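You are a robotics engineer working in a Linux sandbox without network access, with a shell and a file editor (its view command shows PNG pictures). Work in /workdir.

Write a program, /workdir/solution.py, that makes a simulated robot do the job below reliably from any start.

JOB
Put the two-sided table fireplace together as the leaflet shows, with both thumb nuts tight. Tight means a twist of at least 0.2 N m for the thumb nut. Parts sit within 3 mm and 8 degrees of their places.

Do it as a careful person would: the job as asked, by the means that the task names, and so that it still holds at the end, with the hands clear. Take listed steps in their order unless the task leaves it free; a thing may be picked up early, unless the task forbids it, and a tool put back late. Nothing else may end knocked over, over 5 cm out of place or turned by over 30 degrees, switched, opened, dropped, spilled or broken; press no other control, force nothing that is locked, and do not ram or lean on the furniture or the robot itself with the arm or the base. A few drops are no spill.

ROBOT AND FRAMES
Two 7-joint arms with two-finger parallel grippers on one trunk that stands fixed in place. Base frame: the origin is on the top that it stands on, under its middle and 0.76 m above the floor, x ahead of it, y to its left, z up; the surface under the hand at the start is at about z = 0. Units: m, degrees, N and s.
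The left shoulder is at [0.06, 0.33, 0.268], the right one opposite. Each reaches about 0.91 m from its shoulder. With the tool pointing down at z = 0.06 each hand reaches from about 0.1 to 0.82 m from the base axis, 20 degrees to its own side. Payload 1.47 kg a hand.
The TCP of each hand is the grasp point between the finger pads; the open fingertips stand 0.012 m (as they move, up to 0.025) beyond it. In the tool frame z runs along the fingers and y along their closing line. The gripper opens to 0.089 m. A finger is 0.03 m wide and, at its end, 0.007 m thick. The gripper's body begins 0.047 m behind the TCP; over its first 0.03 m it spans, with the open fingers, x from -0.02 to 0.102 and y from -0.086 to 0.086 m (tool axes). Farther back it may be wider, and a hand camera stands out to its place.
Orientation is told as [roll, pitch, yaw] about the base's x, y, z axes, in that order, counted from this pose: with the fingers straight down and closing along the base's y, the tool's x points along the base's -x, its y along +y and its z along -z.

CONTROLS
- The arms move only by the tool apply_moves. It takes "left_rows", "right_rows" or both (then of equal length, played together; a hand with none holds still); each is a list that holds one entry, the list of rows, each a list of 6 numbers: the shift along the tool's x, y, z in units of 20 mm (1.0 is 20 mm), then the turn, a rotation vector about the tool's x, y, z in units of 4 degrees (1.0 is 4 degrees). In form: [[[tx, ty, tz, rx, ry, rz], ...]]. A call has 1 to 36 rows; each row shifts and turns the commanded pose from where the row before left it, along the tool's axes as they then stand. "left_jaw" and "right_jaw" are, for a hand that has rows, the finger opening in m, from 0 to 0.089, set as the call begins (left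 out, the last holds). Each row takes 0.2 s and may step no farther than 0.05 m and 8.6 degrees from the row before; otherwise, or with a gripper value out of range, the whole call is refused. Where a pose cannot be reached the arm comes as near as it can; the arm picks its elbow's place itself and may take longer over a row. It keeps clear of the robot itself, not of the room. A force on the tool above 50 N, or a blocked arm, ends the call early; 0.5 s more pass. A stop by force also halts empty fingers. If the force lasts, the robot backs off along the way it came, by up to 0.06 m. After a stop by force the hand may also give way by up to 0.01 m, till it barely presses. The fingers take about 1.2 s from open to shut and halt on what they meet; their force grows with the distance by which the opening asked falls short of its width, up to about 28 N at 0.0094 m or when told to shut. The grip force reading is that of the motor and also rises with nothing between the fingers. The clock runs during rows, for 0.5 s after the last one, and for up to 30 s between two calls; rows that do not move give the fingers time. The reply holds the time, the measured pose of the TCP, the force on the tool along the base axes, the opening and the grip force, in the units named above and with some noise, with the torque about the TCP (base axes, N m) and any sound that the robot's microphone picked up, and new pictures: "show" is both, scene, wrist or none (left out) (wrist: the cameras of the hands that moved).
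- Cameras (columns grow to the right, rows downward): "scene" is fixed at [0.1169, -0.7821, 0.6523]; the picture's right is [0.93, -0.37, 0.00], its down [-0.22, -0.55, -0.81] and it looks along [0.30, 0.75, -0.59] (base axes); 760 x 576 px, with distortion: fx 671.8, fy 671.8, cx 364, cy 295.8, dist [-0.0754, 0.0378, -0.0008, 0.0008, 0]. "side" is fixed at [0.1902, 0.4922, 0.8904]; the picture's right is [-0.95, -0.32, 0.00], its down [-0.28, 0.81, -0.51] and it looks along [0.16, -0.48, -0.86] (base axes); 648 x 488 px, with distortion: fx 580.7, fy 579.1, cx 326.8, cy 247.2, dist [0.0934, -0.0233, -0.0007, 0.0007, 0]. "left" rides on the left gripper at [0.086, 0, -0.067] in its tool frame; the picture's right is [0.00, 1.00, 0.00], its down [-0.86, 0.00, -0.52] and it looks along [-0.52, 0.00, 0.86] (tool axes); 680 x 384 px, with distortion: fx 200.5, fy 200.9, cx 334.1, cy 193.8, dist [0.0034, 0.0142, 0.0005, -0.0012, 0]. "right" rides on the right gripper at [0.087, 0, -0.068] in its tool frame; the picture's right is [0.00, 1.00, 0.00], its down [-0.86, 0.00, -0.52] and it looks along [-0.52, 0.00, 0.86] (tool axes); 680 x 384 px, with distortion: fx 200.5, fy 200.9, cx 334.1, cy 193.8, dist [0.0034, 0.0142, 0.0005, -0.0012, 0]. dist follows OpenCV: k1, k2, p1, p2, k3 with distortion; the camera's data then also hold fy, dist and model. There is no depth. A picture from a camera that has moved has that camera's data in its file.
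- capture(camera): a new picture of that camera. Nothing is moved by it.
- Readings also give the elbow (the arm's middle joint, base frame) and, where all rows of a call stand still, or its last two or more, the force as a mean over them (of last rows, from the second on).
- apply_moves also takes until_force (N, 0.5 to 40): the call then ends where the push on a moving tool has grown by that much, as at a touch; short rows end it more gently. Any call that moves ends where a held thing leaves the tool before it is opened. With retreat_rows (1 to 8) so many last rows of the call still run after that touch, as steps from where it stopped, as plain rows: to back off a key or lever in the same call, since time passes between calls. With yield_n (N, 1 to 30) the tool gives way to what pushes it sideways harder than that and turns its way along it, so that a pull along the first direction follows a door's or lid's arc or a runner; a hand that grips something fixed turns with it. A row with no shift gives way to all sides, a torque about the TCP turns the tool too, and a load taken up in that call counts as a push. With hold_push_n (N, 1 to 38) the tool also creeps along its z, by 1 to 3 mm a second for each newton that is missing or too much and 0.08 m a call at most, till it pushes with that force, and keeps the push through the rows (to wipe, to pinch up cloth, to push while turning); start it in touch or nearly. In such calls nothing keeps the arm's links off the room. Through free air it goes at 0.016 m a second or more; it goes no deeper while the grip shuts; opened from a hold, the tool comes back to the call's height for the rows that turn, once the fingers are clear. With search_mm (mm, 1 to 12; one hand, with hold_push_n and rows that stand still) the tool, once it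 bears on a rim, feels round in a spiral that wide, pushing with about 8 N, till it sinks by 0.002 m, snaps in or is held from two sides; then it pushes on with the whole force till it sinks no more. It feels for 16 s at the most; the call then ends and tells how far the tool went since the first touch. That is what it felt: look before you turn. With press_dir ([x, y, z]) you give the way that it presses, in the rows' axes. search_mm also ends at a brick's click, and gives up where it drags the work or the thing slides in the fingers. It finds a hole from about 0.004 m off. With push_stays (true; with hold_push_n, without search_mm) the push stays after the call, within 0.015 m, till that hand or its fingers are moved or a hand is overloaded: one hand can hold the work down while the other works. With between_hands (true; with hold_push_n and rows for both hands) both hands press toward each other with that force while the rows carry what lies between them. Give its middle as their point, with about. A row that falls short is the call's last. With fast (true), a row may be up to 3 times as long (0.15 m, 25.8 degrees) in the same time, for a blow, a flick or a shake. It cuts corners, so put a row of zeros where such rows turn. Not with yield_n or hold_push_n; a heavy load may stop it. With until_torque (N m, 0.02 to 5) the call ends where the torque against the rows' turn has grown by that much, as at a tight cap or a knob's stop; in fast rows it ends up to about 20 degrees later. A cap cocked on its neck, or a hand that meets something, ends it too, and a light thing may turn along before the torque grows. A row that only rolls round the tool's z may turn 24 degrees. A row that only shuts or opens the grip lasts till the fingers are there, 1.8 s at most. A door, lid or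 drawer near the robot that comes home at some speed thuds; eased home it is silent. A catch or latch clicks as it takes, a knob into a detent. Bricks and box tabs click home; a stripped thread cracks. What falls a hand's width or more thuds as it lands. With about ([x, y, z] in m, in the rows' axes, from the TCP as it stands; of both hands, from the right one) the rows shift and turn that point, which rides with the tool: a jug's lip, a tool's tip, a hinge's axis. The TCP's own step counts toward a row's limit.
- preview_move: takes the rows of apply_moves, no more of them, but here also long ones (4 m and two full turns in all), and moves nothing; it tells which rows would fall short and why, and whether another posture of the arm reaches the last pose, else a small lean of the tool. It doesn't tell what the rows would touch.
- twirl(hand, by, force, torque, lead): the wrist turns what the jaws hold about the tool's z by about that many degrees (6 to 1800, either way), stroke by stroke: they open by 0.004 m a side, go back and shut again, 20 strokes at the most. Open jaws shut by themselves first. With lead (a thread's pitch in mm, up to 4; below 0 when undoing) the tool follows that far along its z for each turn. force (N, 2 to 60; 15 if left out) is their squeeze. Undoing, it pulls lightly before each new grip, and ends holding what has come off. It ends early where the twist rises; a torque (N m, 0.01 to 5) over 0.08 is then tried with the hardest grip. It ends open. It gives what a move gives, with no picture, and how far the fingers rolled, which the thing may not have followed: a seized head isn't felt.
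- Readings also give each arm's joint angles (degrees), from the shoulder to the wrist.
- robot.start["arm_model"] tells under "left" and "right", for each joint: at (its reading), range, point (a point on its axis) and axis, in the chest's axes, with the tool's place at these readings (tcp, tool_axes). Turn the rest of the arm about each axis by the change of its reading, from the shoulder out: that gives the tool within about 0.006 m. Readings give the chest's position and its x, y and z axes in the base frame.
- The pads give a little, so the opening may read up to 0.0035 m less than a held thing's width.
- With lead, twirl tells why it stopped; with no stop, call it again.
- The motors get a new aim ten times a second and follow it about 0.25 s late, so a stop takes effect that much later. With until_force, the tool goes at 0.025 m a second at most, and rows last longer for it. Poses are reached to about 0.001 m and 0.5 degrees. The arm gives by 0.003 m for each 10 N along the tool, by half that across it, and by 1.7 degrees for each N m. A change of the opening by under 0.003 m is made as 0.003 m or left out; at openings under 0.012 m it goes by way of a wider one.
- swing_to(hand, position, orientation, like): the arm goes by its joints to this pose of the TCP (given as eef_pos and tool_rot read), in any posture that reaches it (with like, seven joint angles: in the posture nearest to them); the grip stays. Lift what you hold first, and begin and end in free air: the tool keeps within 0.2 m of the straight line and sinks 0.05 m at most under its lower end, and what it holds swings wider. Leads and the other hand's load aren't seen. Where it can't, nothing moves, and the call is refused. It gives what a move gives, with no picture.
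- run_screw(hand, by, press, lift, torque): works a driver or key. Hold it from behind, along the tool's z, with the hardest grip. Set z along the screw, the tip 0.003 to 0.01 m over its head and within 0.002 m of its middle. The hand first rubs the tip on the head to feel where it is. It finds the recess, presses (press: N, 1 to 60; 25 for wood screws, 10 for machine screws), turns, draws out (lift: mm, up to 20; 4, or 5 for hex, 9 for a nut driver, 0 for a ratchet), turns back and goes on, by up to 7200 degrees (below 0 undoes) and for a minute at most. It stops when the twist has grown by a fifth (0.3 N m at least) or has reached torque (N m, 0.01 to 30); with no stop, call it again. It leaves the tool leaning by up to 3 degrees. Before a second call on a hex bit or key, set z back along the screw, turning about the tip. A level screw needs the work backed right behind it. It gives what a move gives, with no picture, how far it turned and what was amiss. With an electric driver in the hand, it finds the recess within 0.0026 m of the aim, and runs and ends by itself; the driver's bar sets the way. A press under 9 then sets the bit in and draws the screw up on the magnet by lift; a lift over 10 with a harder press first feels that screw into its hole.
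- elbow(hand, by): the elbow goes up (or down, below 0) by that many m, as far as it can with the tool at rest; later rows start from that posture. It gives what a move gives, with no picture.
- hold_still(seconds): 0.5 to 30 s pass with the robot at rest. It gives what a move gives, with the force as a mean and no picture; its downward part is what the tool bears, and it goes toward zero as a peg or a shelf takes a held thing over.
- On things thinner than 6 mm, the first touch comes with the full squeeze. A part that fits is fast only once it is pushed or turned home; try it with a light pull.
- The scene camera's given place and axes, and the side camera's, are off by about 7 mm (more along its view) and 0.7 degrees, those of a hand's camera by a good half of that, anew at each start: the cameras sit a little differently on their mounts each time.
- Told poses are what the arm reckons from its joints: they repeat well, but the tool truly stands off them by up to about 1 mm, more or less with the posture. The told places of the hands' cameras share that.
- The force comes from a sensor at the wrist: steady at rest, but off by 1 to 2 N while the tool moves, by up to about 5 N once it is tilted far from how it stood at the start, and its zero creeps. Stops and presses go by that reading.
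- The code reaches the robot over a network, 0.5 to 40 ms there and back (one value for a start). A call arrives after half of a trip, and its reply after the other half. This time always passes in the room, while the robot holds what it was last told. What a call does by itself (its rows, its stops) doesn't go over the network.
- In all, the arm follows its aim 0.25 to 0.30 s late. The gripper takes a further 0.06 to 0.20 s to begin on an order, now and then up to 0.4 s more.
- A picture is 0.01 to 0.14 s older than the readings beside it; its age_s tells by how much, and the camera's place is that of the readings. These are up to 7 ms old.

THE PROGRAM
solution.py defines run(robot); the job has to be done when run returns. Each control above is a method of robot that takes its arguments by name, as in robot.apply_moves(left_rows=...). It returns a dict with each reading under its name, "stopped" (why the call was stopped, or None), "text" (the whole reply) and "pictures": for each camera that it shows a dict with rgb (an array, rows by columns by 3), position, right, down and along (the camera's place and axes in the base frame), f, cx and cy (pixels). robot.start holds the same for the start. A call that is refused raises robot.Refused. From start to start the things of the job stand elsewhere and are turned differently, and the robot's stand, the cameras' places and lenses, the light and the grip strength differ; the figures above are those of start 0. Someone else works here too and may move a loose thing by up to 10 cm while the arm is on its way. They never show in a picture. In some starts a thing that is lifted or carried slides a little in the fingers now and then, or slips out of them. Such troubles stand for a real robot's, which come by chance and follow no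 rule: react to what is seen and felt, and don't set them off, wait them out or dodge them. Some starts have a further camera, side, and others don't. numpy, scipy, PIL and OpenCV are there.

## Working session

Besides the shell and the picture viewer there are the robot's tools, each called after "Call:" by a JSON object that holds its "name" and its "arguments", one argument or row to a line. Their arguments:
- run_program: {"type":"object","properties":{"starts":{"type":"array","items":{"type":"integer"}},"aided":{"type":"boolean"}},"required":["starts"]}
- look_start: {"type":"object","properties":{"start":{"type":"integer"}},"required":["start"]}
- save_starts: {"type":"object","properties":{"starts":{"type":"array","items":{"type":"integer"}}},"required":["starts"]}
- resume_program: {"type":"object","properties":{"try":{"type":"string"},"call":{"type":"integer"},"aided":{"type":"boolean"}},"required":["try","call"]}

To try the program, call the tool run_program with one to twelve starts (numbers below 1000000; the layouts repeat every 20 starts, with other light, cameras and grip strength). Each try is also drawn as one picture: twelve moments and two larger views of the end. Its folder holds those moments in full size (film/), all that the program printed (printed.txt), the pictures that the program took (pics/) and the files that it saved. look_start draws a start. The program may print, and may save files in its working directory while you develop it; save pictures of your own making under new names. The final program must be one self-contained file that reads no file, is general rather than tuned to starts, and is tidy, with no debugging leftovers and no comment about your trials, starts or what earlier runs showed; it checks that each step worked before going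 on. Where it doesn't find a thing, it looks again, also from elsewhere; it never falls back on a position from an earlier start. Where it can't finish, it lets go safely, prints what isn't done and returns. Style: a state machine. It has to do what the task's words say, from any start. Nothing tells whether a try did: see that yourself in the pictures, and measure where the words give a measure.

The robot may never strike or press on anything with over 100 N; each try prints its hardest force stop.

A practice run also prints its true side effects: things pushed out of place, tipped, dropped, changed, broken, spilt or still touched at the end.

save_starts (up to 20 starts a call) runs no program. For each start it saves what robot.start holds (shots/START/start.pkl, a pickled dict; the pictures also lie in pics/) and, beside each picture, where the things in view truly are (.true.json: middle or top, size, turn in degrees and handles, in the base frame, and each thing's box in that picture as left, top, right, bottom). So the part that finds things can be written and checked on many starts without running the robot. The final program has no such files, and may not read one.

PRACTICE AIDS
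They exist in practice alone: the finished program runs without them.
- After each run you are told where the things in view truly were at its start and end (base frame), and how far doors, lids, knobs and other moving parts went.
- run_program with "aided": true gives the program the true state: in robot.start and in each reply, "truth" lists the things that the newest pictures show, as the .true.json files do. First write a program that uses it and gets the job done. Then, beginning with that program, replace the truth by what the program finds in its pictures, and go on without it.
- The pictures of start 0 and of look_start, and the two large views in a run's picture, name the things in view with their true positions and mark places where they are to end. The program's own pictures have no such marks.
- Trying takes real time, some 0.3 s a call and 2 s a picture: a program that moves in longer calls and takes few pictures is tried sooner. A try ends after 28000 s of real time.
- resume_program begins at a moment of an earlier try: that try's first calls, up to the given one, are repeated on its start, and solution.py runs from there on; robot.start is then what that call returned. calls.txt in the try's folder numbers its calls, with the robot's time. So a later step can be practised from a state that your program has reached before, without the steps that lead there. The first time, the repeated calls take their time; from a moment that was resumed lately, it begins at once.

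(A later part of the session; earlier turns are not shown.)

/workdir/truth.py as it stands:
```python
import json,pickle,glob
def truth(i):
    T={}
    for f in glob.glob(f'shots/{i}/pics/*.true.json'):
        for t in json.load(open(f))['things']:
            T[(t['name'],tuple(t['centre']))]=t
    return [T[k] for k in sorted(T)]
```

```bash
cd /workdir && cat src/e_plan.py
```

```text
# ---------------------------------------------------------------------------------------------
# The leaflet's steps, and how to take hold of their parts
# ---------------------------------------------------------------------------------------------

Step = namedtuple("Step", "kind base place entry gate")
Grasp = namedtuple("Grasp", "hold take width cost")
Plan = namedtuple("Plan", "arm part grasp spin opening")

# Long parts that go into a slot enter with one corner first; this is their half length.
CORNER_FIRST = {"burner": 0.055, "glass pane": 0.07}


def step(kind, base, place, entry, gate=None):
    """A part's pose on the thing it goes on, and how far above that it first overlaps and first fits tightly."""
    return Step(kind, base, place, entry - place[2, 3], (gate or entry) - place[2, 3])


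def leaflet():
    steps = [step("burner", "plinth", shift(z=POCKET_FLOOR), PLINTH_TOP),
             step("brown log", "burner", shift(z=BURNER_TOP), PIN_TOP),
             step("white log", "burner", shift(z=BURNER_TOP + LOG_HEIGHT), PIN_TOP)]
    for level, stone in enumerate(("sandstone block", "slate block", "sandstone block")):
        steps += [step(stone, "plinth", pose((x, 0, PLINTH_TOP + level * BLOCK_HEIGHT), (0, 0, 90)), STUD_TOP, POST_TOP)
                  for x in (POST_X, -POST_X)]
    steps += [step("glass pane", "plinth", shift(y=y, z=SLOT_FLOOR), PLINTH_TOP) for y in (SLOT_Y, -SLOT_Y)]
    hood = PLINTH_TOP + 3 * BLOCK_HEIGHT
    steps.append(step("hood", "plinth", shift(z=hood), STUD_TOP))
    return steps + [step("thumb nut", "plinth", shift(x=x, z=hood + HOOD_PLATE), STUD_TOP) for x in (POST_X, -POST_X)]


def set_down(kind, place):
    """A step that is not in the leaflet: stand a part at a place, a pane in its rack."""
    return Step(kind, None, place, *[RACK_HEIGHT * (kind == "glass pane")] * 2)


def grasps(width, yaws, tips, offset=0.0, tilt=0, roll=0, cost=0):
    """Tool poses in a part's frame, by the fingertips' height and offset and the hand's tilt.

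    A roll leans the hand sideways for the taking alone: the squeeze then sets the part square to the pads.
    """
    hand = DOWN @ shift(z=-tip_depth(width))
    spots = [turn(z=yaw) @ pose((offset, 0, tips), (0, tilt, 0)) for yaw in yaws]
    return [Grasp(spot @ hand, spot @ turn(x=roll) @ hand, width, cost) for spot in spots]


def shifted(width, yaws, tips, *offsets):
    """Further grasps, for a part that stands in a tight spot."""
    return [grasp for offset in offsets for grasp in grasps(width, yaws, tips, offset, cost=7)]


ALONG, ACROSS, ANY = (0, 180), (90, 270), range(0, 360, 20)
BLOCK_GRASPS = (grasps(0.04, ALONG, 0.018) + grasps(0.04, ALONG, 0.018, 0.012, cost=1)
                + grasps(0.04, ALONG, 0.014, 0.016, 15, cost=2) + grasps(0.056, ACROSS, 0.018, cost=1)
                + grasps(0.056, ACROSS, 0.018, 0.008, cost=2) + grasps(0.056, ACROSS, 0.014, 0.016, 15, cost=5)
                + shifted(0.04, ALONG, 0.018, -0.012, 0.02, -0.02) + shifted(0.056, ACROSS, 0.018, -0.012))
LOG_GRASPS = (grasps(0.02, ALONG, 0.005, 0.024) + grasps(0.02, ALONG, 0.006, 0.012, 8, cost=1)
              + grasps(0.02, ALONG, 0.006, -0.016, 6, cost=2) + shifted(0.02, ALONG, 0.005, 0, -0.024, 0.034, -0.034))
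GRASPS = {
    "burner": grasps(0.034, ALONG, 0.02, 0.024) + shifted(0.034, ALONG, 0.02, 0, -0.024, 0.036, -0.036),
    "brown log": LOG_GRASPS,
    "white log": LOG_GRASPS + grasps(0.076, ACROSS, 0.005, cost=8),
    "sandstone block": BLOCK_GRASPS,
    "slate block": BLOCK_GRASPS,
    "glass pane": grasps(0.006, ALONG, PANE_HEIGHT - 0.014),
    "hood": grasps(0.036, ACROSS, 0.032) + grasps(0.036, ALONG, 0.032, cost=2),
    "thumb nut": (grasps(0.026, ANY, 0.006) + grasps(0.026, ANY, 0.006, roll=8, cost=2)
                  + grasps(0.026, ANY, 0.006, roll=-8, cost=2)),
}
RELEASE_GAP = 0.008


def clearance(tool, opening, points):
    """The least distance from the hand to some points as it comes straight down to a pose, up to a centimetre."""
    boxes, least = hand_boxes(opening), 0.01
    boxes = np.where((boxes[:, 1, 2] < -0.02)[:, None, None], boxes + np.outer((-0.004, 0.004), Y), boxes)
    bounds = np.array([[boxes[:, 0].min(0), boxes[:, 1].max(0)]])
    for height in np.arange(0, 0.16, 0.03):
        local = apply(inv(shift(z=height) @ tool), points)
        near = local[((local > bounds[0, 0] - least) & (local < bounds[0, 1] + least)).all(1)]
        if len(near):
            least = min(least, box_gap(near, boxes).min())
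    return least


def tightness(gap):
    return np.inf if gap < 0.0005 else 12 * max(0.0, 1 - gap / 0.006) ** 2


def ceiling_of(things):
    """A height that is clear of some things."""
    return max(thing.solid[:, 2].max() for thing in things) + 0.025


def plans(arms, parts, target, things):
    """Every workable way to bring one of the parts to the target, with its cost. The plinth is the first thing."""
    kind, middle = parts[0].kind, things[0].pose[:3, 3]
    spins, roll = ((0, 180), 0) if SHAPES[kind].period else (range(0, 360, 40), -100)
    everything = np.vstack([thing.solid for thing in things])
    for arm, grasp in itertools.product(arms, GRASPS[kind]):
        height = ceiling_of(things) + grasp.hold[2, 3]
        places = []
        for spin in spins:
            tool = target @ turn(z=spin) @ grasp.hold
            cost = tightness(clearance(tool, grasp.width + RELEASE_GAP, everything))
            if cost < np.inf and arm.reaches(tool, height):
                places.append((cost + abs(arm.posture(tool)[6] - roll) / 180, spin))
        for part in parts if places else ():
            tool = part.pose @ grasp.take
            if not arm.reaches(tool, height):
                continue
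            around = np.vstack([thing.solid for thing in things if thing is not part])
            tight, gap = min((tightness(min(clearance(tool, grasp.width + gap, around), gap / 2)), gap)
                             for gap in (0.008, 0.012, 0.016))
            outward = tool[:3, 0] @ unit(tool[:3, 3] - middle)
            across = arm.side * (tool[1, 3] - middle[1]) < 0
            cost = grasp.cost + tight + 2 * max(outward, 0) + 3 * across + min(places)[0]
            if cost < np.inf:
                yield cost, Plan(arm, part, grasp, min(places)[1], grasp.width + gap)


def likeliest(misses, lengthwise):
    """The sideways offset that most likely lets a part in, given where it was stopped and how a bevel pushed it."""
    scale = np.array([lengthwise, 1, 0])
    spots = patch(span(0.005 * lengthwise, 1 + 50 * lengthwise), span(0.005, 51), [0])
    belief = (1 + (spots ** 2).sum(1) / 0.0013 ** 2) ** -2
    for spot, push in misses:
        away = (spots - spot) * scale
        belief *= 1 - 0.8 * np.exp(-(away ** 2).sum(1) / 0.0006 ** 2)
        belief *= 0.03 + 1 / (1 + np.exp(-np.clip(away @ push / 0.0003, -20, 20)))
    return spots[cv2.GaussianBlur(belief.reshape(-1, 51), (0, 0), 1.5).argmax()]
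```

```bash
cd /workdir && cat src/f_job.py
```

```text
# ---------------------------------------------------------------------------------------------
# The job
# ---------------------------------------------------------------------------------------------

# Where a hand looks from: its camera's place ahead of and to its own side of the plinth, its height and yaw.
PLINTH_VIEWS = ((-0.06, -0.05, 0.21, 10), (0.0, -0.1, 0.3, 90), (0.07, 0.07, 0.21, 180))
LOOKOUTS = (((-0.04, 0.15, 0.26, 90), (0.08, 0.26, 0.26, 180)),
            ((-0.1, 0.0, 0.24, 10), (-0.02, 0.06, 0.24, 170)),
            ((0.0, 0.28, 0.3, 90), (0.0, 0.3, 0.3, 0)))
CAMERA_X = 0.086
IN_HAND = (0.003, 0.001, 0.0015, 0.05, 1.0, 0.5)
CORNER_TILT, CORNER_INSET = 5, 0.004
TIGHTENING_TORQUE = 0.35
MOST_SETBACKS = 8


class Job:
    """The state machine. Each state is a method that returns the next one."""

    def __init__(self, robot):
        self.robot = robot
        self.arms = [Arm(robot, "left"), Arm(robot, "right")]
        self.steps = leaflet()
        self.plinth = None
        self.calibrated, self.parked = set(), set()
        self.loose, self.placed, self.racks = [], [], []
        self.doubted, self.vacated = [], []
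        self.step = self.plan = self.hold = self.tare = None
        self.misses = []
        self.slack_nut = False
        self.setbacks = Counter()

    def run(self):
        state = self.find_plinth
        while state:
            state = self.attempt(state)

    def attempt(self, state):
        try:
            return state()
        except Trouble as trouble:
            print(f"{state.__name__}: {trouble}")
            if state == self.give_up:
                return self.report
            self.setbacks[self.plan and (self.plan.arm.name, id(self.plan.grasp))] += 1
            return self.recover if self.setbacks.total() <= MOST_SETBACKS else self.give_up

    # What is known

    @property
    def assembly(self):
        return [self.plinth] + self.placed

    @property
    def scenery(self):
        """The things that may hide others."""
        return self.assembly + self.loose

    @property
    def things(self):
        return self.scenery + self.racks

    @property
    def ceiling(self):
        held = self.plan.part if self.hold is not None else None
        return ceiling_of([thing for thing in self.things if thing is not held])

    def member(self, kind):
        return next((thing for thing in self.assembly if thing.kind == kind), None)

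    def place_of(self, step):
        return self.member(step.base).pose @ step.place if step.base else step.place

    @property
    def seat(self):
        """Where the part at hand is to end."""
        return self.place_of(self.step) @ turn(z=self.plan.spin)

    @property
    def corner(self):
        """The point of the part at hand that enters first."""
        return -np.sign(self.hold[0, 0]) * CORNER_FIRST.get(self.step.kind, 0) * X

    def poised(self, offset, tilted=False, yaw=0):
        """The tool pose that holds the part with its corner at an offset from its seat."""
        tilt = tilted * CORNER_TILT * np.sign(self.corner[0])
        return self.seat @ pose(self.corner + offset, (0, tilt, yaw)) @ pose(-self.corner) @ self.hold

    def offset(self, tool):
        return apply(inv(self.seat) @ tool @ inv(self.hold), self.corner) - self.corner

    def missing(self):
        return Counter(step.kind for step in self.steps) - Counter(thing.kind for thing in self.placed + self.loose)

    def best_plan(self, parts, target, things):
        options = [(cost + 5 * self.setbacks[plan.arm.name, id(plan.grasp)], plan)
                   for cost, plan in plans(self.arms, parts, target, things)]
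        return min(options, key=lambda option: option[0], default=(0, None))[1]

    # Getting about and looking

    def park(self, arm):
        """Take a hand up and out to its own side."""
        if arm.name not in self.parked:
            bearing = np.arcsin(np.clip((arm.side * self.plinth.pose[1, 3] + 0.2) / 0.33, 0, 0.8))
            x, y = arm.points[0, :2] + 0.33 * np.array([np.cos(bearing), arm.side * np.sin(bearing)])
            arm.travel(hand_down(x, y, 0.42, 90 * arm.side), self.ceiling + 0.05)
            self.parked.add(arm.name)

    def use(self, arm):
        self.park(next(other for other in self.arms if other is not arm))
        self.parked.discard(arm.name)

    def tour(self, arm, stations):
        """Pictures from those of the stations that the hand can reach."""
        self.use(arm)
        views = []
        for ahead, aside, z, yaw in stations:
            eye = self.plinth.pose[:2, 3] + (ahead, arm.side * aside)
            tool = hand_down(*eye, max(z, self.ceiling + 0.025), arm.side * yaw) @ shift(x=-CAMERA_X)
            if arm.posture(tool) is not None:
                arm.travel(tool, self.ceiling + 0.025)
                views.append(arm.look())
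        return views

    def see_assembly(self, view):
        """Fit the assembly to a picture by its topmost large part, and search for it if it is not there."""
        anchor = self.member("hood") or self.plinth
        others = [thing for thing in self.scenery if thing is not anchor]
        seen = Thing(anchor.kind, anchor.pose)
        nudge(seen, view, others, 0.004, swing=1)
        fit(seen, [view], others, LEVEL)
        found = support(seen, [view], others)[0] > SURE
        for frame in () if found else candidates(view, anchor.kind, anchor.pose[2, 3], 3):
            seen.pose = frame @ turn(z=180 * (frame[:3, 0] @ anchor.pose[:3, 0] < 0))
            moved = [Thing(t.kind, seen.pose @ inv(anchor.pose) @ t.pose) for t in self.assembly if t is not anchor]
            nudge(seen, view, moved + self.loose, 0.005, swing=2)
            fit(seen, [view], moved + self.loose, LEVEL)
            found = support(seen, [view], moved + self.loose)[0] > 0.55
            if found:
                break
        if found:
            change = seen.pose @ inv(anchor.pose)
            for thing in self.assembly:
                thing.pose = change @ thing.pose
        return found

    def see_held(self, view):
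        """Measure where the part sits in the hand, allowing for a slide or a swing between the pads."""
        arm, part = self.plan.arm, self.plan.part
        slack = np.kron(np.eye(2), np.abs(self.hold[:3, :3])) @ IN_HAND
        best = 0
        for swing, reach in ((0, 0.002), (0, 0.005), (0, 0.008), (5, 0.008), (-5, 0.008), (11, 0.008), (-11, 0.008)):
            seen = Thing(part.kind, arm.tool @ turn(y=swing) @ inv(self.hold))
            nudge(seen, view, (), reach, reach - 0.002)
            fit(seen, [view], (), slack)
            mark = support(seen, [view])[0]
            if mark > best + 0.03:
                best, part.pose = mark, seen.pose
            if best > 0.75:
                break
        if best < SURE:
            raise Trouble(f"the {part.kind} is not seen in the hand")
        self.hold = inv(part.pose) @ arm.tool

    def shows(self, view, thing):
        """Whether a picture shows a thing where it is thought to be."""
        seen, others = Thing(thing.kind, thing.pose), [other for other in self.scenery if other is not thing]
        nudge(seen, view, others, 0.004)
        fit(seen, [view], others, LEVEL)
        return distance(seen.pose, thing.pose) < 0.007 and support(seen, [view], others)[0] > SURE

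    # States: finding things

    def find_plinth(self):
        """Find the plinth roughly, in the first pictures or else from above the table."""
        for ahead in (None, 0.3, 0.4, 0.5):
            found = []
            for arm in self.arms:
                if ahead:
                    arm.travel(hand_down(ahead, 0.15 * arm.side, 0.36, 0), 0.3)
                view = arm.look()
                found.append(spot_plinth(view, candidates(view, "plinth", 0, 3)))
            mark, seen = max(found, key=lambda guess: guess[0])
            if mark > 0.55:
                self.plinth = Thing("plinth", upright(seen.pose, 0) @ turn(z=180 * (seen.pose[0, 1] < 0)))
                return self.learn_optics
        raise Trouble("the plinth is not found")

    def learn_optics(self):
        for arm in self.arms:
            if arm.name not in self.calibrated:
                aside = 0.02 * self.setbacks.total() * np.array([0, -1, 0.5, 0])
                arm.optics = Optics()
                views = self.tour(arm, PLINTH_VIEWS + aside)
                if len(views) < 2 or not calibrate(views, self.plinth):
                    raise Trouble("the plinth is not seen clearly")
                self.calibrated.add(arm.name)
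        return self.survey

    def survey(self):
        """Find the loose parts afresh, looking from more places as long as some are missing."""
        wanted = Counter(step.kind for step in self.steps[len(self.placed):])
        known, found = list(self.loose), []
        for stations in LOOKOUTS:
            for arm in sorted(self.arms, key=lambda arm: arm.name in self.parked):
                views = self.tour(arm, stations)
                for kind, count in wanted.items() if views else ():
                    hints = [thing.pose for thing in known if thing.kind == kind]
                    found += guesses(kind, views, self.assembly, count + 3, hints)
            found = [guess for guess in found if not any(guess[0].resembles(thing) for thing in self.doubted)]
            self.loose = pick_out(found, wanted, self.assembly)
            if not self.missing():
                break
        self.doubted = []
        self.racks += [Thing("rack", thing.pose) for thing in self.loose if thing.kind == "glass pane"]
        return self.choose

    # States: taking a part

    def choose(self):
        if len(self.placed) == len(self.steps):
            return self.finish
        self.step, self.plan = self.steps[len(self.placed)], None
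        parts = [thing for thing in self.loose if thing.kind == self.step.kind]
        if not parts:
            raise Trouble(f"no {self.step.kind} is found")
        if self.step.kind == "hood" and self.plan_for_nuts(parts):
            return self.approach
        self.plan = self.best_plan(parts, self.place_of(self.step), self.things)
        if self.plan or self.plan_relay(parts, self.step, self.things):
            return self.approach
        neighbours = [thing for thing in self.loose if thing not in parts and any(map(thing.crowds, parts))]
        for thing in sorted(neighbours, key=lambda thing: min(map(thing.gap, parts))):
            if self.plan_relay([thing]):
                return self.approach
        raise Trouble(f"no way to take the {self.step.kind} is clear")

    def plan_for_nuts(self, hoods):
        """Plan to move a nut that the fitted hood would put out of reach, if there is one."""
        covered = [thing for thing in self.things if thing not in hoods] + [Thing("hood", self.place_of(self.step))]
        nuts = [thing for thing in self.loose if thing.kind == "thumb nut"]
        return any(not self.best_plan([nut], self.place_of(step), covered) and self.plan_relay([nut], step, covered)
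                   for nut, step in zip(nuts, self.steps[-2:]))

    def plan_relay(self, parts, step=None, later=None):
        """Plan to move one of the parts to a free place; with a step, to one from which it can go on to its seat."""
        kind = parts[0].kind
        front = self.plinth.pose[:3, 3] * (1, 1, 0) - 0.14 * X
        places = [pose(front + y * Y, (0, 0, yaw)) for y in (0, 0.08, -0.08) for yaw in (90, 0)] + self.vacated
        for place in places if kind != "glass pane" else ():
            moved = Thing(kind, place)
            if any(map(moved.crowds, self.things)):
                continue
            if not step or self.best_plan([moved], self.place_of(step), later):
                self.plan = self.best_plan(parts, place, self.things)
                if self.plan:
                    self.step = set_down(kind, place)
                    return True
        return False

    def approach(self):
        """Look at the part from above and from close by, with the fingers opened for it."""
        arm, part, grasp, _, opening = self.plan
        self.use(arm)
        arm.travel(at_height(part.pose @ grasp.take, self.ceiling + 0.025), self.ceiling + 0.025)
        views = [arm.look()]
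        nudge(part, views[0], self.scenery, 0.006, swing=3)
        self.confirm(views)
        take = part.pose @ grasp.take
        arm.move(at_height(take, arm.aim[2, 3]), jaw=opening)
        arm.ease(at_height(take, part.solid[:, 2].max() + 0.012 + tip_depth(opening)))
        self.confirm(views + [arm.look()])
        return self.grasp

    def confirm(self, views):
        part = self.plan.part
        fit(part, views, self.scenery, RESTING)
        if len(views) > 1 and part.pose[2, 3] < TRAY_FLOOR + 0.003:
            floor = TRAY_FLOOR * (part.pose[2, 3] > 0.0015)
            fit(part, views, self.scenery, LEVEL, prior=upright(part.pose, floor))
        if support(part, views[-1:], self.scenery)[0] < SURE:
            self.doubted.append(part)
            raise Trouble(f"the {part.kind} is not where it was seen")

    def grasp(self):
        arm, part, grasp = self.plan[:3]
        take = part.pose @ grasp.take
        arm.move(at_height(take, arm.aim[2, 3]))
        if arm.feel(take, 3, 0.003) and arm.tool[2, 3] > take[2, 3] + 0.003:
            raise Trouble(f"the fingers do not get down to the {part.kind}")
        arm.grip(0)
        if abs(arm.opening - grasp.width + 0.0005) > 0.003:
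            raise Trouble(f"the fingers did not close on the {part.kind}")
        self.hold = shift(z=arm.tool[2, 3] - take[2, 3]) @ grasp.hold
        self.vacated.insert(0, upright(part.pose))
        self.misses = []
        return self.carry

    # States: placing it

    def carry(self):
        """Lift the part and bring it to where the camera sees both it and its seat."""
        arm = self.plan.arm
        height = self.ceiling + self.hold[2, 3]
        if arm.aim[2, 3] < height - 0.02:
            arm.move(shift(z=0.02) @ arm.aim, step=0.005)
        above = at_height(self.seat @ self.hold, height)
        sights = [pose(-back * unit(above[:3, 0] * (1, 1, 0))) @ above for back in (0.06, 0.04, 0.02)]
        arm.travel(next((sight for sight in sights if arm.posture(sight) is not None), above), height)
        return self.align

    def align(self):
        """Measure the part in the hand and its seat, from aside and again just above the entry."""
        arm, step = self.plan.arm, self.step
        views = [arm.look()]
        self.see_held(views[0])
        if step.base:
            if not self.see_assembly(views[0]):
                raise Trouble("the assembly is not where it was seen")
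            fit(self.member(step.base), views, self.scenery, LEVEL)
        around = np.vstack([thing.solid for thing in self.things if thing is not self.plan.part])
        if step.base and clearance(self.poised(0), arm.opening, around) < -0.002:
            raise Trouble(f"the {step.kind} sits badly in the hand")
        arm.move(at_height(self.poised(0), arm.aim[2, 3]), step=0.02)
        arm.ease(self.poised((step.entry + 0.01) * Z))
        views.append(arm.look())
        self.see_held(views[1])
        if step.base:
            fit(self.member(step.base), views, self.scenery, LEVEL)
        self.tare = arm.load
        if not step.gate:
            return self.lower
        return self.start_thread if step.kind == "thumb nut" else self.enter

    def enter(self):
        """Dab at the likeliest spots until the part slips in."""
        arm, step, back = self.plan.arm, self.step, inv(self.seat)
        inset = -CORNER_INSET * np.sign(self.corner)
        level, margin = step.gate, 0.006
        arm.move(self.poised(inset + (step.entry + 0.01) * Z, True))
        if step.entry > step.gate:
            arm.ease(self.poised((level + margin) * Z))
        for _ in range(12):
            spot = inset + likeliest([(apply(back, at), back[:3, :3] @ push) for at, push in self.misses], not inset.any())
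            above = self.poised(spot + (level + margin) * Z, True)
            arm.reckon()
            arm.move(at_height(arm.aim, above[2, 3]), above)
            tare = arm.load
            if not arm.feel(self.poised(spot + (level - 0.005) * Z, True), 1.5, 0.0006):
                return self.level_off if inset.any() else self.lower
            touch = self.offset(arm.tool)
            arm.move(shift(z=-0.001) @ arm.aim, still=2)
            self.misses.append((apply(self.seat, touch), (arm.load - tare)[0]))
            level, margin = max(touch[2], step.gate - 0.002), 0.002
        raise Trouble(f"the {step.kind} does not go in")

    def level_off(self):
        """With one corner in the slot, slide to the slot's end and let the other corner down."""
        arm = self.plan.arm
        along = np.sign(self.corner)
        for force in (1, 1.5, 2.5, 3.5):
            arm.feel(self.poised(self.offset(arm.aim) + 0.01 * along, True), force, 0.0005)
            corner = self.offset(arm.aim)
            arm.feel(self.poised(corner - 0.0003 * along - 0.002 * Z), 3, 0.001)
            far_corner = apply(inv(self.seat) @ arm.tool @ inv(self.hold), -self.corner)
            if far_corner[2] < self.step.gate - 0.004:
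                arm.move(self.poised(self.offset(arm.aim) - 0.0002 * along))
                return self.lower
            arm.move(self.poised(corner, True))
            arm.give_way(self.tare)
        raise Trouble(f"the {self.step.kind} does not go in at both ends")

    def lower(self):
        """Take the part down until it rests on its seat, giving way where it binds."""
        arm = self.plan.arm
        seat, stops = self.poised(0)[2, 3], [np.inf] * 5
        while len(stops) < 25:
            force = min(1.5 * len(stops) - 4.5, 10)
            near = arm.aim[2, 3] < seat + 0.006
            if near or not arm.feel(at_height(arm.aim, seat + 0.004), force, 0.003):
                if not arm.feel(at_height(arm.aim, seat - 0.009), force, 0.001):
                    raise Trouble(f"the {self.step.kind} meets no seat")
            short = arm.tool[2, 3] - seat
            if short < 0.0015 or stops[-2] - 0.0005 < short < 0.005:
                return self.release
            if short > stops[-5] - 0.001:
                break
            stops.append(short)
            arm.give_way(self.tare)
        raise Trouble(f"the {self.step.kind} binds on its way down")

    def start_thread(self):
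        """Press the nut onto its stud, feeling round if need be, until a light pull shows that the thread has taken."""
        arm = self.plan.arm
        for width in (0, 0.004, 0.007):
            arm.reckon()
            arm.move(at_height(self.poised(0), arm.aim[2, 3]))
            if not arm.feel(self.poised((self.step.gate - 0.005) * Z), 2 if width else 6, 0.0006):
                break
            if width:
                arm.search(width)
            if arm.feel(shift(z=0.006) @ arm.aim, 5, 0.0005):
                return self.release
        raise Trouble("the thumb nut does not take the thread")

    def release(self):
        arm, part, grasp = self.plan[:3]
        arm.grip(grasp.width + RELEASE_GAP)
        threaded = self.step.base and part.kind == "thumb nut"
        part.pose, self.hold = self.seat, None
        if self.step.base:
            self.loose.remove(part)
            self.placed.append(part)
        if threaded:
            self.slack_nut = True
            return self.tighten
        return self.verify

    def tighten(self):
        """Run the nut down its stud and tighten it."""
        arm, nut = self.plan.arm, self.plan.part
        for _ in range(6):
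            grip = at_height(upright(arm.aim @ DOWN), 0) @ DOWN
            grip[:3, 3] = nut.pose[:3, 3] + (self.plan.grasp.hold[2, 3] + 0.003) * Z
            arm.move(at_height(grip, arm.aim[2, 3]))
            arm.ease(grip)
            stopped = arm.call("twirl", hand=arm.name, by=1800, force=20, torque=TIGHTENING_TORQUE,
                               lead=1000 * THREAD_PITCH)
            arm.aim = arm.tool
            if stopped and "torque asked" in stopped:
                self.slack_nut = False
                return self.verify
        raise Trouble("the thumb nut does not get tight")

    def verify(self):
        """Draw the hand back and see that the part is at its place."""
        arm, part = self.plan.arm, self.plan.part
        arm.ease(shift(z=0.03) @ arm.aim)
        arm.rise(self.ceiling + 0.025)
        if not self.step.base:
            return self.choose
        if not self.shows(arm.look(), part) and not any(self.shows(view, part) for view in self.tour(arm, PLINTH_VIEWS)):
            self.placed.remove(part)
            raise Trouble(f"the {part.kind} is not seen at its place")
        self.setbacks.clear()
        return self.choose

    # States: setbacks and the end

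    def recover(self):
        """Get the hand clear, then go on from what is still certain."""
        if len(self.calibrated) < len(self.arms):
            return self.find_plinth
        if not self.plan:
            return self.survey
        arm, part, grasp = self.plan[:3]
        if self.hold is not None and arm.opening < grasp.width - 0.004:
            self.hold = None
        if self.hold is None:
            arm.grip(min(arm.opening, grasp.width) + RELEASE_GAP)
        height = self.ceiling + (0.025 if self.hold is None else self.hold[2, 3])
        if arm.aim[2, 3] < height - 0.002 and arm.feel(at_height(arm.aim, height), 12):
            if self.hold is not None and part.kind == "thumb nut" and np.linalg.norm(self.offset(arm.tool)) < 0.015:
                return self.release
            arm.give_way(np.zeros((2, 3)) if self.tare is None else self.tare)
            raise Trouble("the hand is caught")
        if self.slack_nut:
            return self.tighten
        if self.hold is None:
            return self.survey
        if self.setbacks[arm.name, id(grasp)] % 3 == 0 and self.step.base:
            self.put_back()
        return self.carry

    def put_back(self):
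        self.step = set_down(self.plan.part.kind, self.vacated[0])
        self.plan, self.misses = self.plan._replace(spin=0), []

    def give_up(self):
        """Stand a part that is still in the hand on whatever lies under it, and get the hands clear."""
        if self.hold is not None:
            arm = self.plan.arm
            self.put_back()
            self.carry()
            arm.move(at_height(self.poised(0), arm.aim[2, 3]))
            arm.feel(self.poised(-0.01 * Z), 3)
            self.release()
        return self.finish if self.plinth else self.report

    def finish(self):
        for arm in self.arms:
            self.park(arm)
        return self.report

    def report(self):
        left = [f"place the {step.kind}" for step in self.steps[len(self.placed):]]
        left = ["tighten the thumb nut"] * self.slack_nut + left
        print("Not done: " + ", ".join(left) if left else "The fireplace is put together and both nuts are tight.")
```

```bash
cd /workdir && cat src/d_arm.py; cat t7.py; cat x_rec.py x_run.py dl.py
```

```text
# ---------------------------------------------------------------------------------------------
# Moving
# ---------------------------------------------------------------------------------------------

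FULL_OPEN = 0.089
UPPER_ARM, FOREARM, WRIST_OFFSET, WRIST_DROP = 0.2977, 0.3512, 0.076, 0.2468


class Trouble(Exception):
    """A step did not work as planned."""


def hand_down(x, y, z, yaw):
    return pose((x, y, z), (0, 0, yaw)) @ DOWN


class Arm:
    """One arm with its gripper and camera. The aim is the pose that it was last told to take."""

    def __init__(self, robot, name):
        self.robot, self.name = robot, name
        self.side = 1 if name == "left" else -1
        self.reading = robot.start
        self.aim = self.tool
        self.optics = Optics()
        model = robot.start["arm_model"][name]
        chest = np.eye(4)
        chest[:3, :3], chest[:3, 3] = np.transpose(robot.start["chest axes"]), robot.start["chest position"]
        self.rest, self.limits = np.array(model["at"]), np.array(model["range"])
        self.points = apply(chest, model["point"])
        self.axes = unit(np.array(model["axis"]) @ chest[:3, :3].T)
        self.home = np.eye(4)
        self.home[:3, :3], self.home[:3, 3] = np.transpose(model["tool_axes"]), model["tcp"]
        self.home = chest @ self.home

    def read(self, key):
        return np.array(self.reading[f"{self.name}_{key}"])

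    @property
    def tool(self):
        turned = Rotation.from_euler("xyz", self.read("tool_rot"), degrees=True)
        return pose(self.read("eef_pos"), turned.as_rotvec(degrees=True)) @ DOWN

    @property
    def opening(self):
        return float(self.read("grip_width"))

    @property
    def load(self):
        return np.array([self.read("ft_force"), self.read("moment")])

    def forward(self, joints):
        """The tool's pose, and a point on each joint's axis with that axis."""
        frame, points, axes = np.eye(4), [], []
        for point, axis, angle in zip(self.points, self.axes, joints - self.rest):
            points.append(apply(frame, point))
            axes.append(frame[:3, :3] @ axis)
            frame = frame @ pose(point, axis * angle) @ pose(-point)
        return frame @ self.home, np.array(points), np.array(axes)

    def posture(self, tool):
        """The joints that reach a pose with the elbow straight up and room to spare, or None."""
        wrist = tool[:3, 3] - WRIST_DROP * tool[:3, 2] - self.points[0]
        out, up = np.hypot(*wrist[:2]) - WRIST_OFFSET, wrist[2]
        stretch = np.hypot(out, up)
        if out < 0.1 or not 0.13 < stretch < UPPER_ARM + FOREARM - 0.015:
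            return None
        upper, fore = (np.degrees(np.arctan2(out, up) + sign * np.arccos((a * a + stretch ** 2 - b * b) / (2 * a * stretch)))
                       for sign, a, b in ((-1, UPPER_ARM, FOREARM), (1, FOREARM, UPPER_ARM)))
        bearing = np.degrees(np.arctan2(wrist[1], wrist[0]))
        roll = (self.side * (yaw_of(tool @ DOWN) - bearing)) % 360 - 180
        joints = np.array([-self.side * bearing, upper - 10.2, 0, fore - upper + 23, 0, 167.2 - fore, roll])
        for _ in range(12):
            reached, points, axes = self.forward(joints)
            miss = np.concatenate([tool[:3, 3] - reached[:3, 3], np.radians(rotvec_of(tool @ inv(reached)))])
            if np.abs(miss).max() < 5e-4:
                joints[6] = wrap(joints[6])
                spare = np.minimum(joints - self.limits[:, 0], self.limits[:, 1] - joints)
                return joints if (spare > (5, 5, 5, 2.5, 5, 5, 6)).all() and joints[5] > 8 else None
            change = np.hstack([np.cross(axes, reached[:3, 3] - points), axes]).T * (np.arange(7) != 2)
            joints = joints + np.clip(np.degrees(np.linalg.lstsq(change, miss, rcond=None)[0]), -20, 20)
        return None

    def reaches(self, tool, height):
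        """Whether the hand can take a pose, and come down to it from a height."""
        return self.posture(tool) is not None and self.posture(at_height(tool, height)) is not None

    def call(self, control, **arguments):
        try:
            self.reading = getattr(self.robot, control)(**arguments)
        except self.robot.Refused as refusal:
            raise Trouble(f"the {self.name} arm refused a move: {refusal}") from refusal
        return self.reading.get("stopped")

    def arrived(self, stopped):
        if stopped:
            self.aim = self.tool
        if stopped or distance(self.tool, self.aim) > 0.004:
            raise Trouble(f"the {self.name} hand did not get where it was sent ({stopped})")

    def reckon(self):
        """Count the next move from where the tool is, rather than from where it was sent."""
        self.aim = pose((self.tool - self.aim)[:3, 3]) @ self.aim

    def swing(self, tool):
        """Go through free air by the joints, ending with the elbow up."""
        joints = self.posture(tool)
        if joints is None:
            raise Trouble(f"a pose is out of the {self.name} arm's reach")
        angles = Rotation.from_matrix((tool @ DOWN)[:3, :3]).as_euler("xyz", degrees=True)
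        stopped = self.call("swing_to", hand=self.name, position=tool[:3, 3].tolist(), orientation=angles.tolist(),
                            like=joints.tolist())
        self.aim = tool
        self.arrived(stopped)

    def send(self, goals, step=0.04, jaw=None, still=0, **options):
        """Play straight rows through the goals in one call; returns why it stopped early, or None."""
        rows, start = [], self.aim
        for goal in goals:
            way, spin = goal[:3, 3] - start[:3, 3], rotvec_of(inv(start) @ goal)
            count = int(max(1, np.ceil(np.linalg.norm(way) / step), np.ceil(np.linalg.norm(spin) / 8)))
            for i in range(count):
                axes = (start @ pose(rotvec=spin * i / count))[:3, :3]
                rows.append([*(way @ axes / count / 0.02), *(spin / count / 4)])
            start = goal
        options[f"{self.name}_rows"] = [np.round(rows + [[0] * 6] * still, 6).tolist()]
        if jaw is not None:
            options[f"{self.name}_jaw"] = float(np.clip(jaw, 0, FULL_OPEN))
        stopped = self.call("apply_moves", **options)
        self.aim = start
        return stopped

    def move(self, *goals, **options):
        self.arrived(self.send(goals, **options))

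    def feel(self, goal, force, step=0.004):
        """Move in a straight line until something resists; tells whether it did."""
        turning = np.linalg.norm(rotvec_of(inv(self.aim) @ goal)) > 1
        stopped = self.send([goal], max(step, distance(self.aim, goal) / 35), until_force=force)
        if stopped and "as much as was asked" in stopped:
            self.aim = self.tool if turning else goal
            self.reckon()
            return True
        self.arrived(stopped)
        return False

    def ease(self, goal):
        """Move near other things, slowly enough to stop at an unforeseen touch."""
        if self.feel(goal, 4):
            raise Trouble(f"the {self.name} hand met something on its way")

    def search(self, width):
        """Press on a rim and feel round for the hole."""
        self.send([self.aim], hold_push_n=8, search_mm=1000 * width)
        self.aim = self.tool

    def give_way(self, tare):
        """Shift and turn with the sideways load that has grown since the tare."""
        force, moment = (self.load - tare) * (1, 1, 0)
        spin = np.clip(3 * moment, -1, 1) @ self.aim[:3, :3]
        self.move(pose(np.clip(0.00025 * force, -0.001, 0.001)) @ self.aim @ pose(rotvec=spin))

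    def grip(self, opening):
        self.move(self.aim, jaw=opening)

    def rise(self, z, **options):
        if self.aim[2, 3] < z - 0.002:
            self.move(at_height(self.aim, z), **options)

    def travel(self, tool, height):
        """Go up to a safe height, across, and down to a pose."""
        self.rise(height)
        above = at_height(tool, max(height, tool[2, 3]))
        self.swing(above)
        if above[2, 3] > tool[2, 3]:
            self.ease(tool)

    def look(self):
        """A picture taken at rest."""
        self.call("hold_still", seconds=0.5)
        return View(self.robot.capture(camera=self.name)["pictures"][self.name], self.tool, self.opening, self.optics)


# planner Monte Carlo: t7.py seed first last ; one random part is moved just before its step
exec(open('dl.py').read())
from truth import truth
PL=pickle.load(open('v/plinths.pkl','rb')); rng=np.random.default_rng(int(sys.argv[1])); MOVE=int(sys.argv[1])>0
class R: pass
for s in range(int(sys.argv[2]),int(sys.argv[3])):
    R.start=pickle.load(open(f'shots/{s}/start.pkl','rb')); j=Job(R); j.plinth=Thing('plinth',PL[s]); t0=time.time()
    j.loose=[t for t in true_things(truth(s)) if t.kind!='plinth']; j.racks=[Thing('rack',t.pose) for t in j.loose if t.kind=='glass pane']
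    trays=[t for t in truth(s) if 'tray' in t['name']]; line=f'{s}: '; moved=set()
    for it in range(30):
        if len(j.placed)==14: break
        try:
            j.choose(); p=j.plan.part
            if MOVE and p.kind!='glass pane' and len(j.placed) not in moved:
                moved.add(len(j.placed)); old=p.pose
                for _ in range(200):
                    a=rng.uniform(0,6.28); q=Thing(p.kind,pose(rng.uniform(.03,.1)*np.array([np.cos(a),np.sin(a),0]))@old@turn(z=rng.uniform(-10,10)))
                    ok=any((np.abs(q.solid[:,:2]-t['centre'][:2])<(.155,.1)).all() for t in trays) or not trays
                    if ok and all(min(q.gap(o),o.gap(q))>.006 for o in j.things if o is not p): p.pose=q.pose; break
                j.choose()
        except Trouble as e: line+=f'NONE({j.step.kind} {[show(t.pose)[:2] for t in j.loose if t.kind==j.step.kind]}) '; j.plan=Plan(j.arms[0],[t for t in j.loose if t.kind==j.step.kind][0],None,0,0)
        pl=j.plan; j.vacated.insert(0,upright(pl.part.pose)); pl.part.pose=j.seat
        if pl.grasp: line+=f"{pl.arm.name[0]}{pl.grasp.cost}{'' if j.step.base else '[R '+pl.part.kind[:5]+']'} "
        if j.step.base: j.loose.remove(pl.part); j.placed.append(pl.part)
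    print(line,round(time.time()-t0),flush=True)
# ---- dev recorder
import pickle, time, traceback
class Rec:
    def __init__(s,robot): s.r=robot; s.start=robot.start; s.Refused=robot.Refused; s.log=[]; s.job=None; s.state=''; s.n=0
    def note(s,*a): s.log.append(dict(n=s.n,call='note',state=s.state,step=len(s.job.placed),note=a))
    def __getattr__(s,name):
        def call(**a):
            r=getattr(s.r,name)(**a); s.n+=1; j=s.job
            e=dict(n=s.n,call=name,args=a,state=s.state,step=len(j.placed),reply={k:v for k,v in r.items() if k not in('arm_model','text')})
            if j.hold is not None and j.step:
                try: e['off']=j.offset(tool_now(r,j.plan.arm.name))
                except Exception: pass
            if name=='capture':
                arm=[x for x in j.arms if x.name==a['camera']][0]
                e.update(hand=arm.name,tool=arm.tool,opening=arm.opening,mount=arm.optics.mount,grey=arm.optics.grey,hold=j.hold,part=j.plan and j.plan.part.kind,things=[(t.kind,t.pose) for t in j.scenery if t],grasp=j.plan and j.plan.grasp.hold)
            s.log.append(e); return r
        return call
def tool_now(r,h): return pose(r[h+'_eef_pos'],Rotation.from_euler('xyz',r[h+'_tool_rot'],degrees=True).as_rotvec(degrees=True))@DOWN
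def mm(T): return np.round(T[:3,3]*1000,1).tolist()+np.round(rotvec_of(T),1).tolist()
def snapshot(j):
    d={k:v for k,v in j.__dict__.items() if k not in('robot','arms','steps','plan','step','setbacks')}
    def enc(v):
        if isinstance(v,Thing): return ('T',v.kind,v.pose)
        if isinstance(v,list): return [enc(x) for x in v]
        if isinstance(v,set): return set(v)
        return v
    return dict(d={k:enc(v) for k,v in d.items()},arms=[(a.optics.mount,a.optics.grey,a.aim) for a in j.arms])
def restore(j,path,n):
    S=pickle.load(open(path,'rb'))[n]
    def dec(v):
        if isinstance(v,tuple) and len(v)==3 and isinstance(v[0],str) and v[0]=='T': return Thing(v[1],v[2])
        if isinstance(v,list): return [dec(x) for x in v]
        return v
    for k,v in S['d'].items(): setattr(j,k,dec(v))
    j.calibrated={'left','right'}
    for a,(m,g,aim) in zip(j.arms,S['arms']): a.optics.mount,a.optics.grey,a.aim=m,g,aim
def drive(robot,cls,resume=None):
    rec=Rec(robot); snaps={}
    if resume:
        rec.start=dict(pickle.load(open('/workdir/shots/0/start.pkl','rb')),**robot.start) if 'arm_model' not in robot.start else robot.start
    j=cls(rec); rec.job=j; state=j.find_plinth
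    if resume: restore(j,f'/workdir/runs/{resume[0]}/snaps.pkl',resume[1]); state=j.choose; rec.n=resume[1]
    try:
        while state:
            rec.state=state.__name__
            if rec.state=='choose': snaps[rec.n]=snapshot(j)
            if rec.state=='recover': print(f'  [{rec.n}] step {len(j.placed)}')
            rec.note('state',rec.state,j.plan and (j.plan.arm.name,j.plan.part.kind,j.plan.grasp.hold),j.hold,time.process_time())
            state=j.attempt(state)
    except Exception: print(traceback.format_exc()[-700:])
    pickle.dump(rec.log,open('log.pkl','wb')); pickle.dump(snaps,open('snaps.pkl','wb'))
def run(robot): drive(robot,Job)
"""dev: load src + overlay helpers"""
import glob,pickle,time,json,sys
for _f in sorted(glob.glob('/workdir/src/[a-w]_*.py')): exec(compile(open(_f).read(),_f,'exec'))
from mont import mont
np.set_printoptions(precision=2,suppress=True,linewidth=200)
def tool_of(r,h):
    T=np.eye(4);T[:3,:3]=Rotation.from_euler('xyz',r[h+'_tool_rot'],degrees=True).as_matrix();T=T@DOWN;T[:3,3]=r[h+'_eef_pos'];return T
def view_of(r,h,mount): return View(r['pictures'][h],tool_of(r,h),r[h+'_grip_width'],mount)
def draw(view,things,k=2,others=None,crop=None,gain=1.0):
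    im=cv2.resize(np.clip(view.rgb[:,:,::-1]*gain,0,255).astype('u1'),None,fx=k,fy=k,interpolation=cv2.INTER_CUBIC);px=[]
    for t in things:
        m=view.match(t,things if others is None else others,1.5);ok=m.found*np.exp(-(view.misses(t,m)/1.2)**2)
        for u,o in zip(view.project(apply(t.pose,m.point)),ok):
            px.append(u);cv2.circle(im,tuple(int(x) for x in np.round(((u+.5)*k-.5)*8)),8,(0,255,0) if o>.4 else (0,0,255),-1,cv2.LINE_AA,3)
    if crop and px:
        c=np.clip(((np.min(px,0)+np.max(px,0))/2*k).astype(int),crop//2,np.array(im.shape[1::-1])-crop//2);im=im[c[1]-crop//2:c[1]+crop//2,c[0]-crop//2:c[0]+crop//2]
    return im
def show(T): return np.round(T[:3,3]*1000,1).tolist()+np.round(Rotation.from_matrix(T[:3,:3]).as_euler('xyz',degrees=True),2).tolist()
NAMES={'fireplace plinth':'plinth','fireplace hood':'hood'}
def true_things(T):
    out=[]
    for t in T:
        k=NAMES.get(t['name'],t['name'])
        if k in SHAPES: out.append(Thing(k,pose((*t['centre'][:2],t['foot_top_z'][0]),(0,0,t['yaw']+90*('block' in k)))))
    return out
def load(run):
    L=pickle.load(open(f'/workdir/runs/{run}/log.pkl','rb')); C=[]
    for e in L:
        if e['call']=='capture':
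            o=Optics(); o.mount,o.grey=e['mount'],e['grey']
            e['view']=View(e['reply']['pictures'][e['hand']],e['tool'],e['opening'],o)
            e['T']=[Thing(k,p) for k,p in e['things']]; C.append(e)
    return L,C
def zoom(view,things,others,box,k=4,gain=1.3):
    im=draw(view,things,k,others,None,gain); return im[box[1]*k:box[3]*k,box[0]*k:box[2]*k]
```

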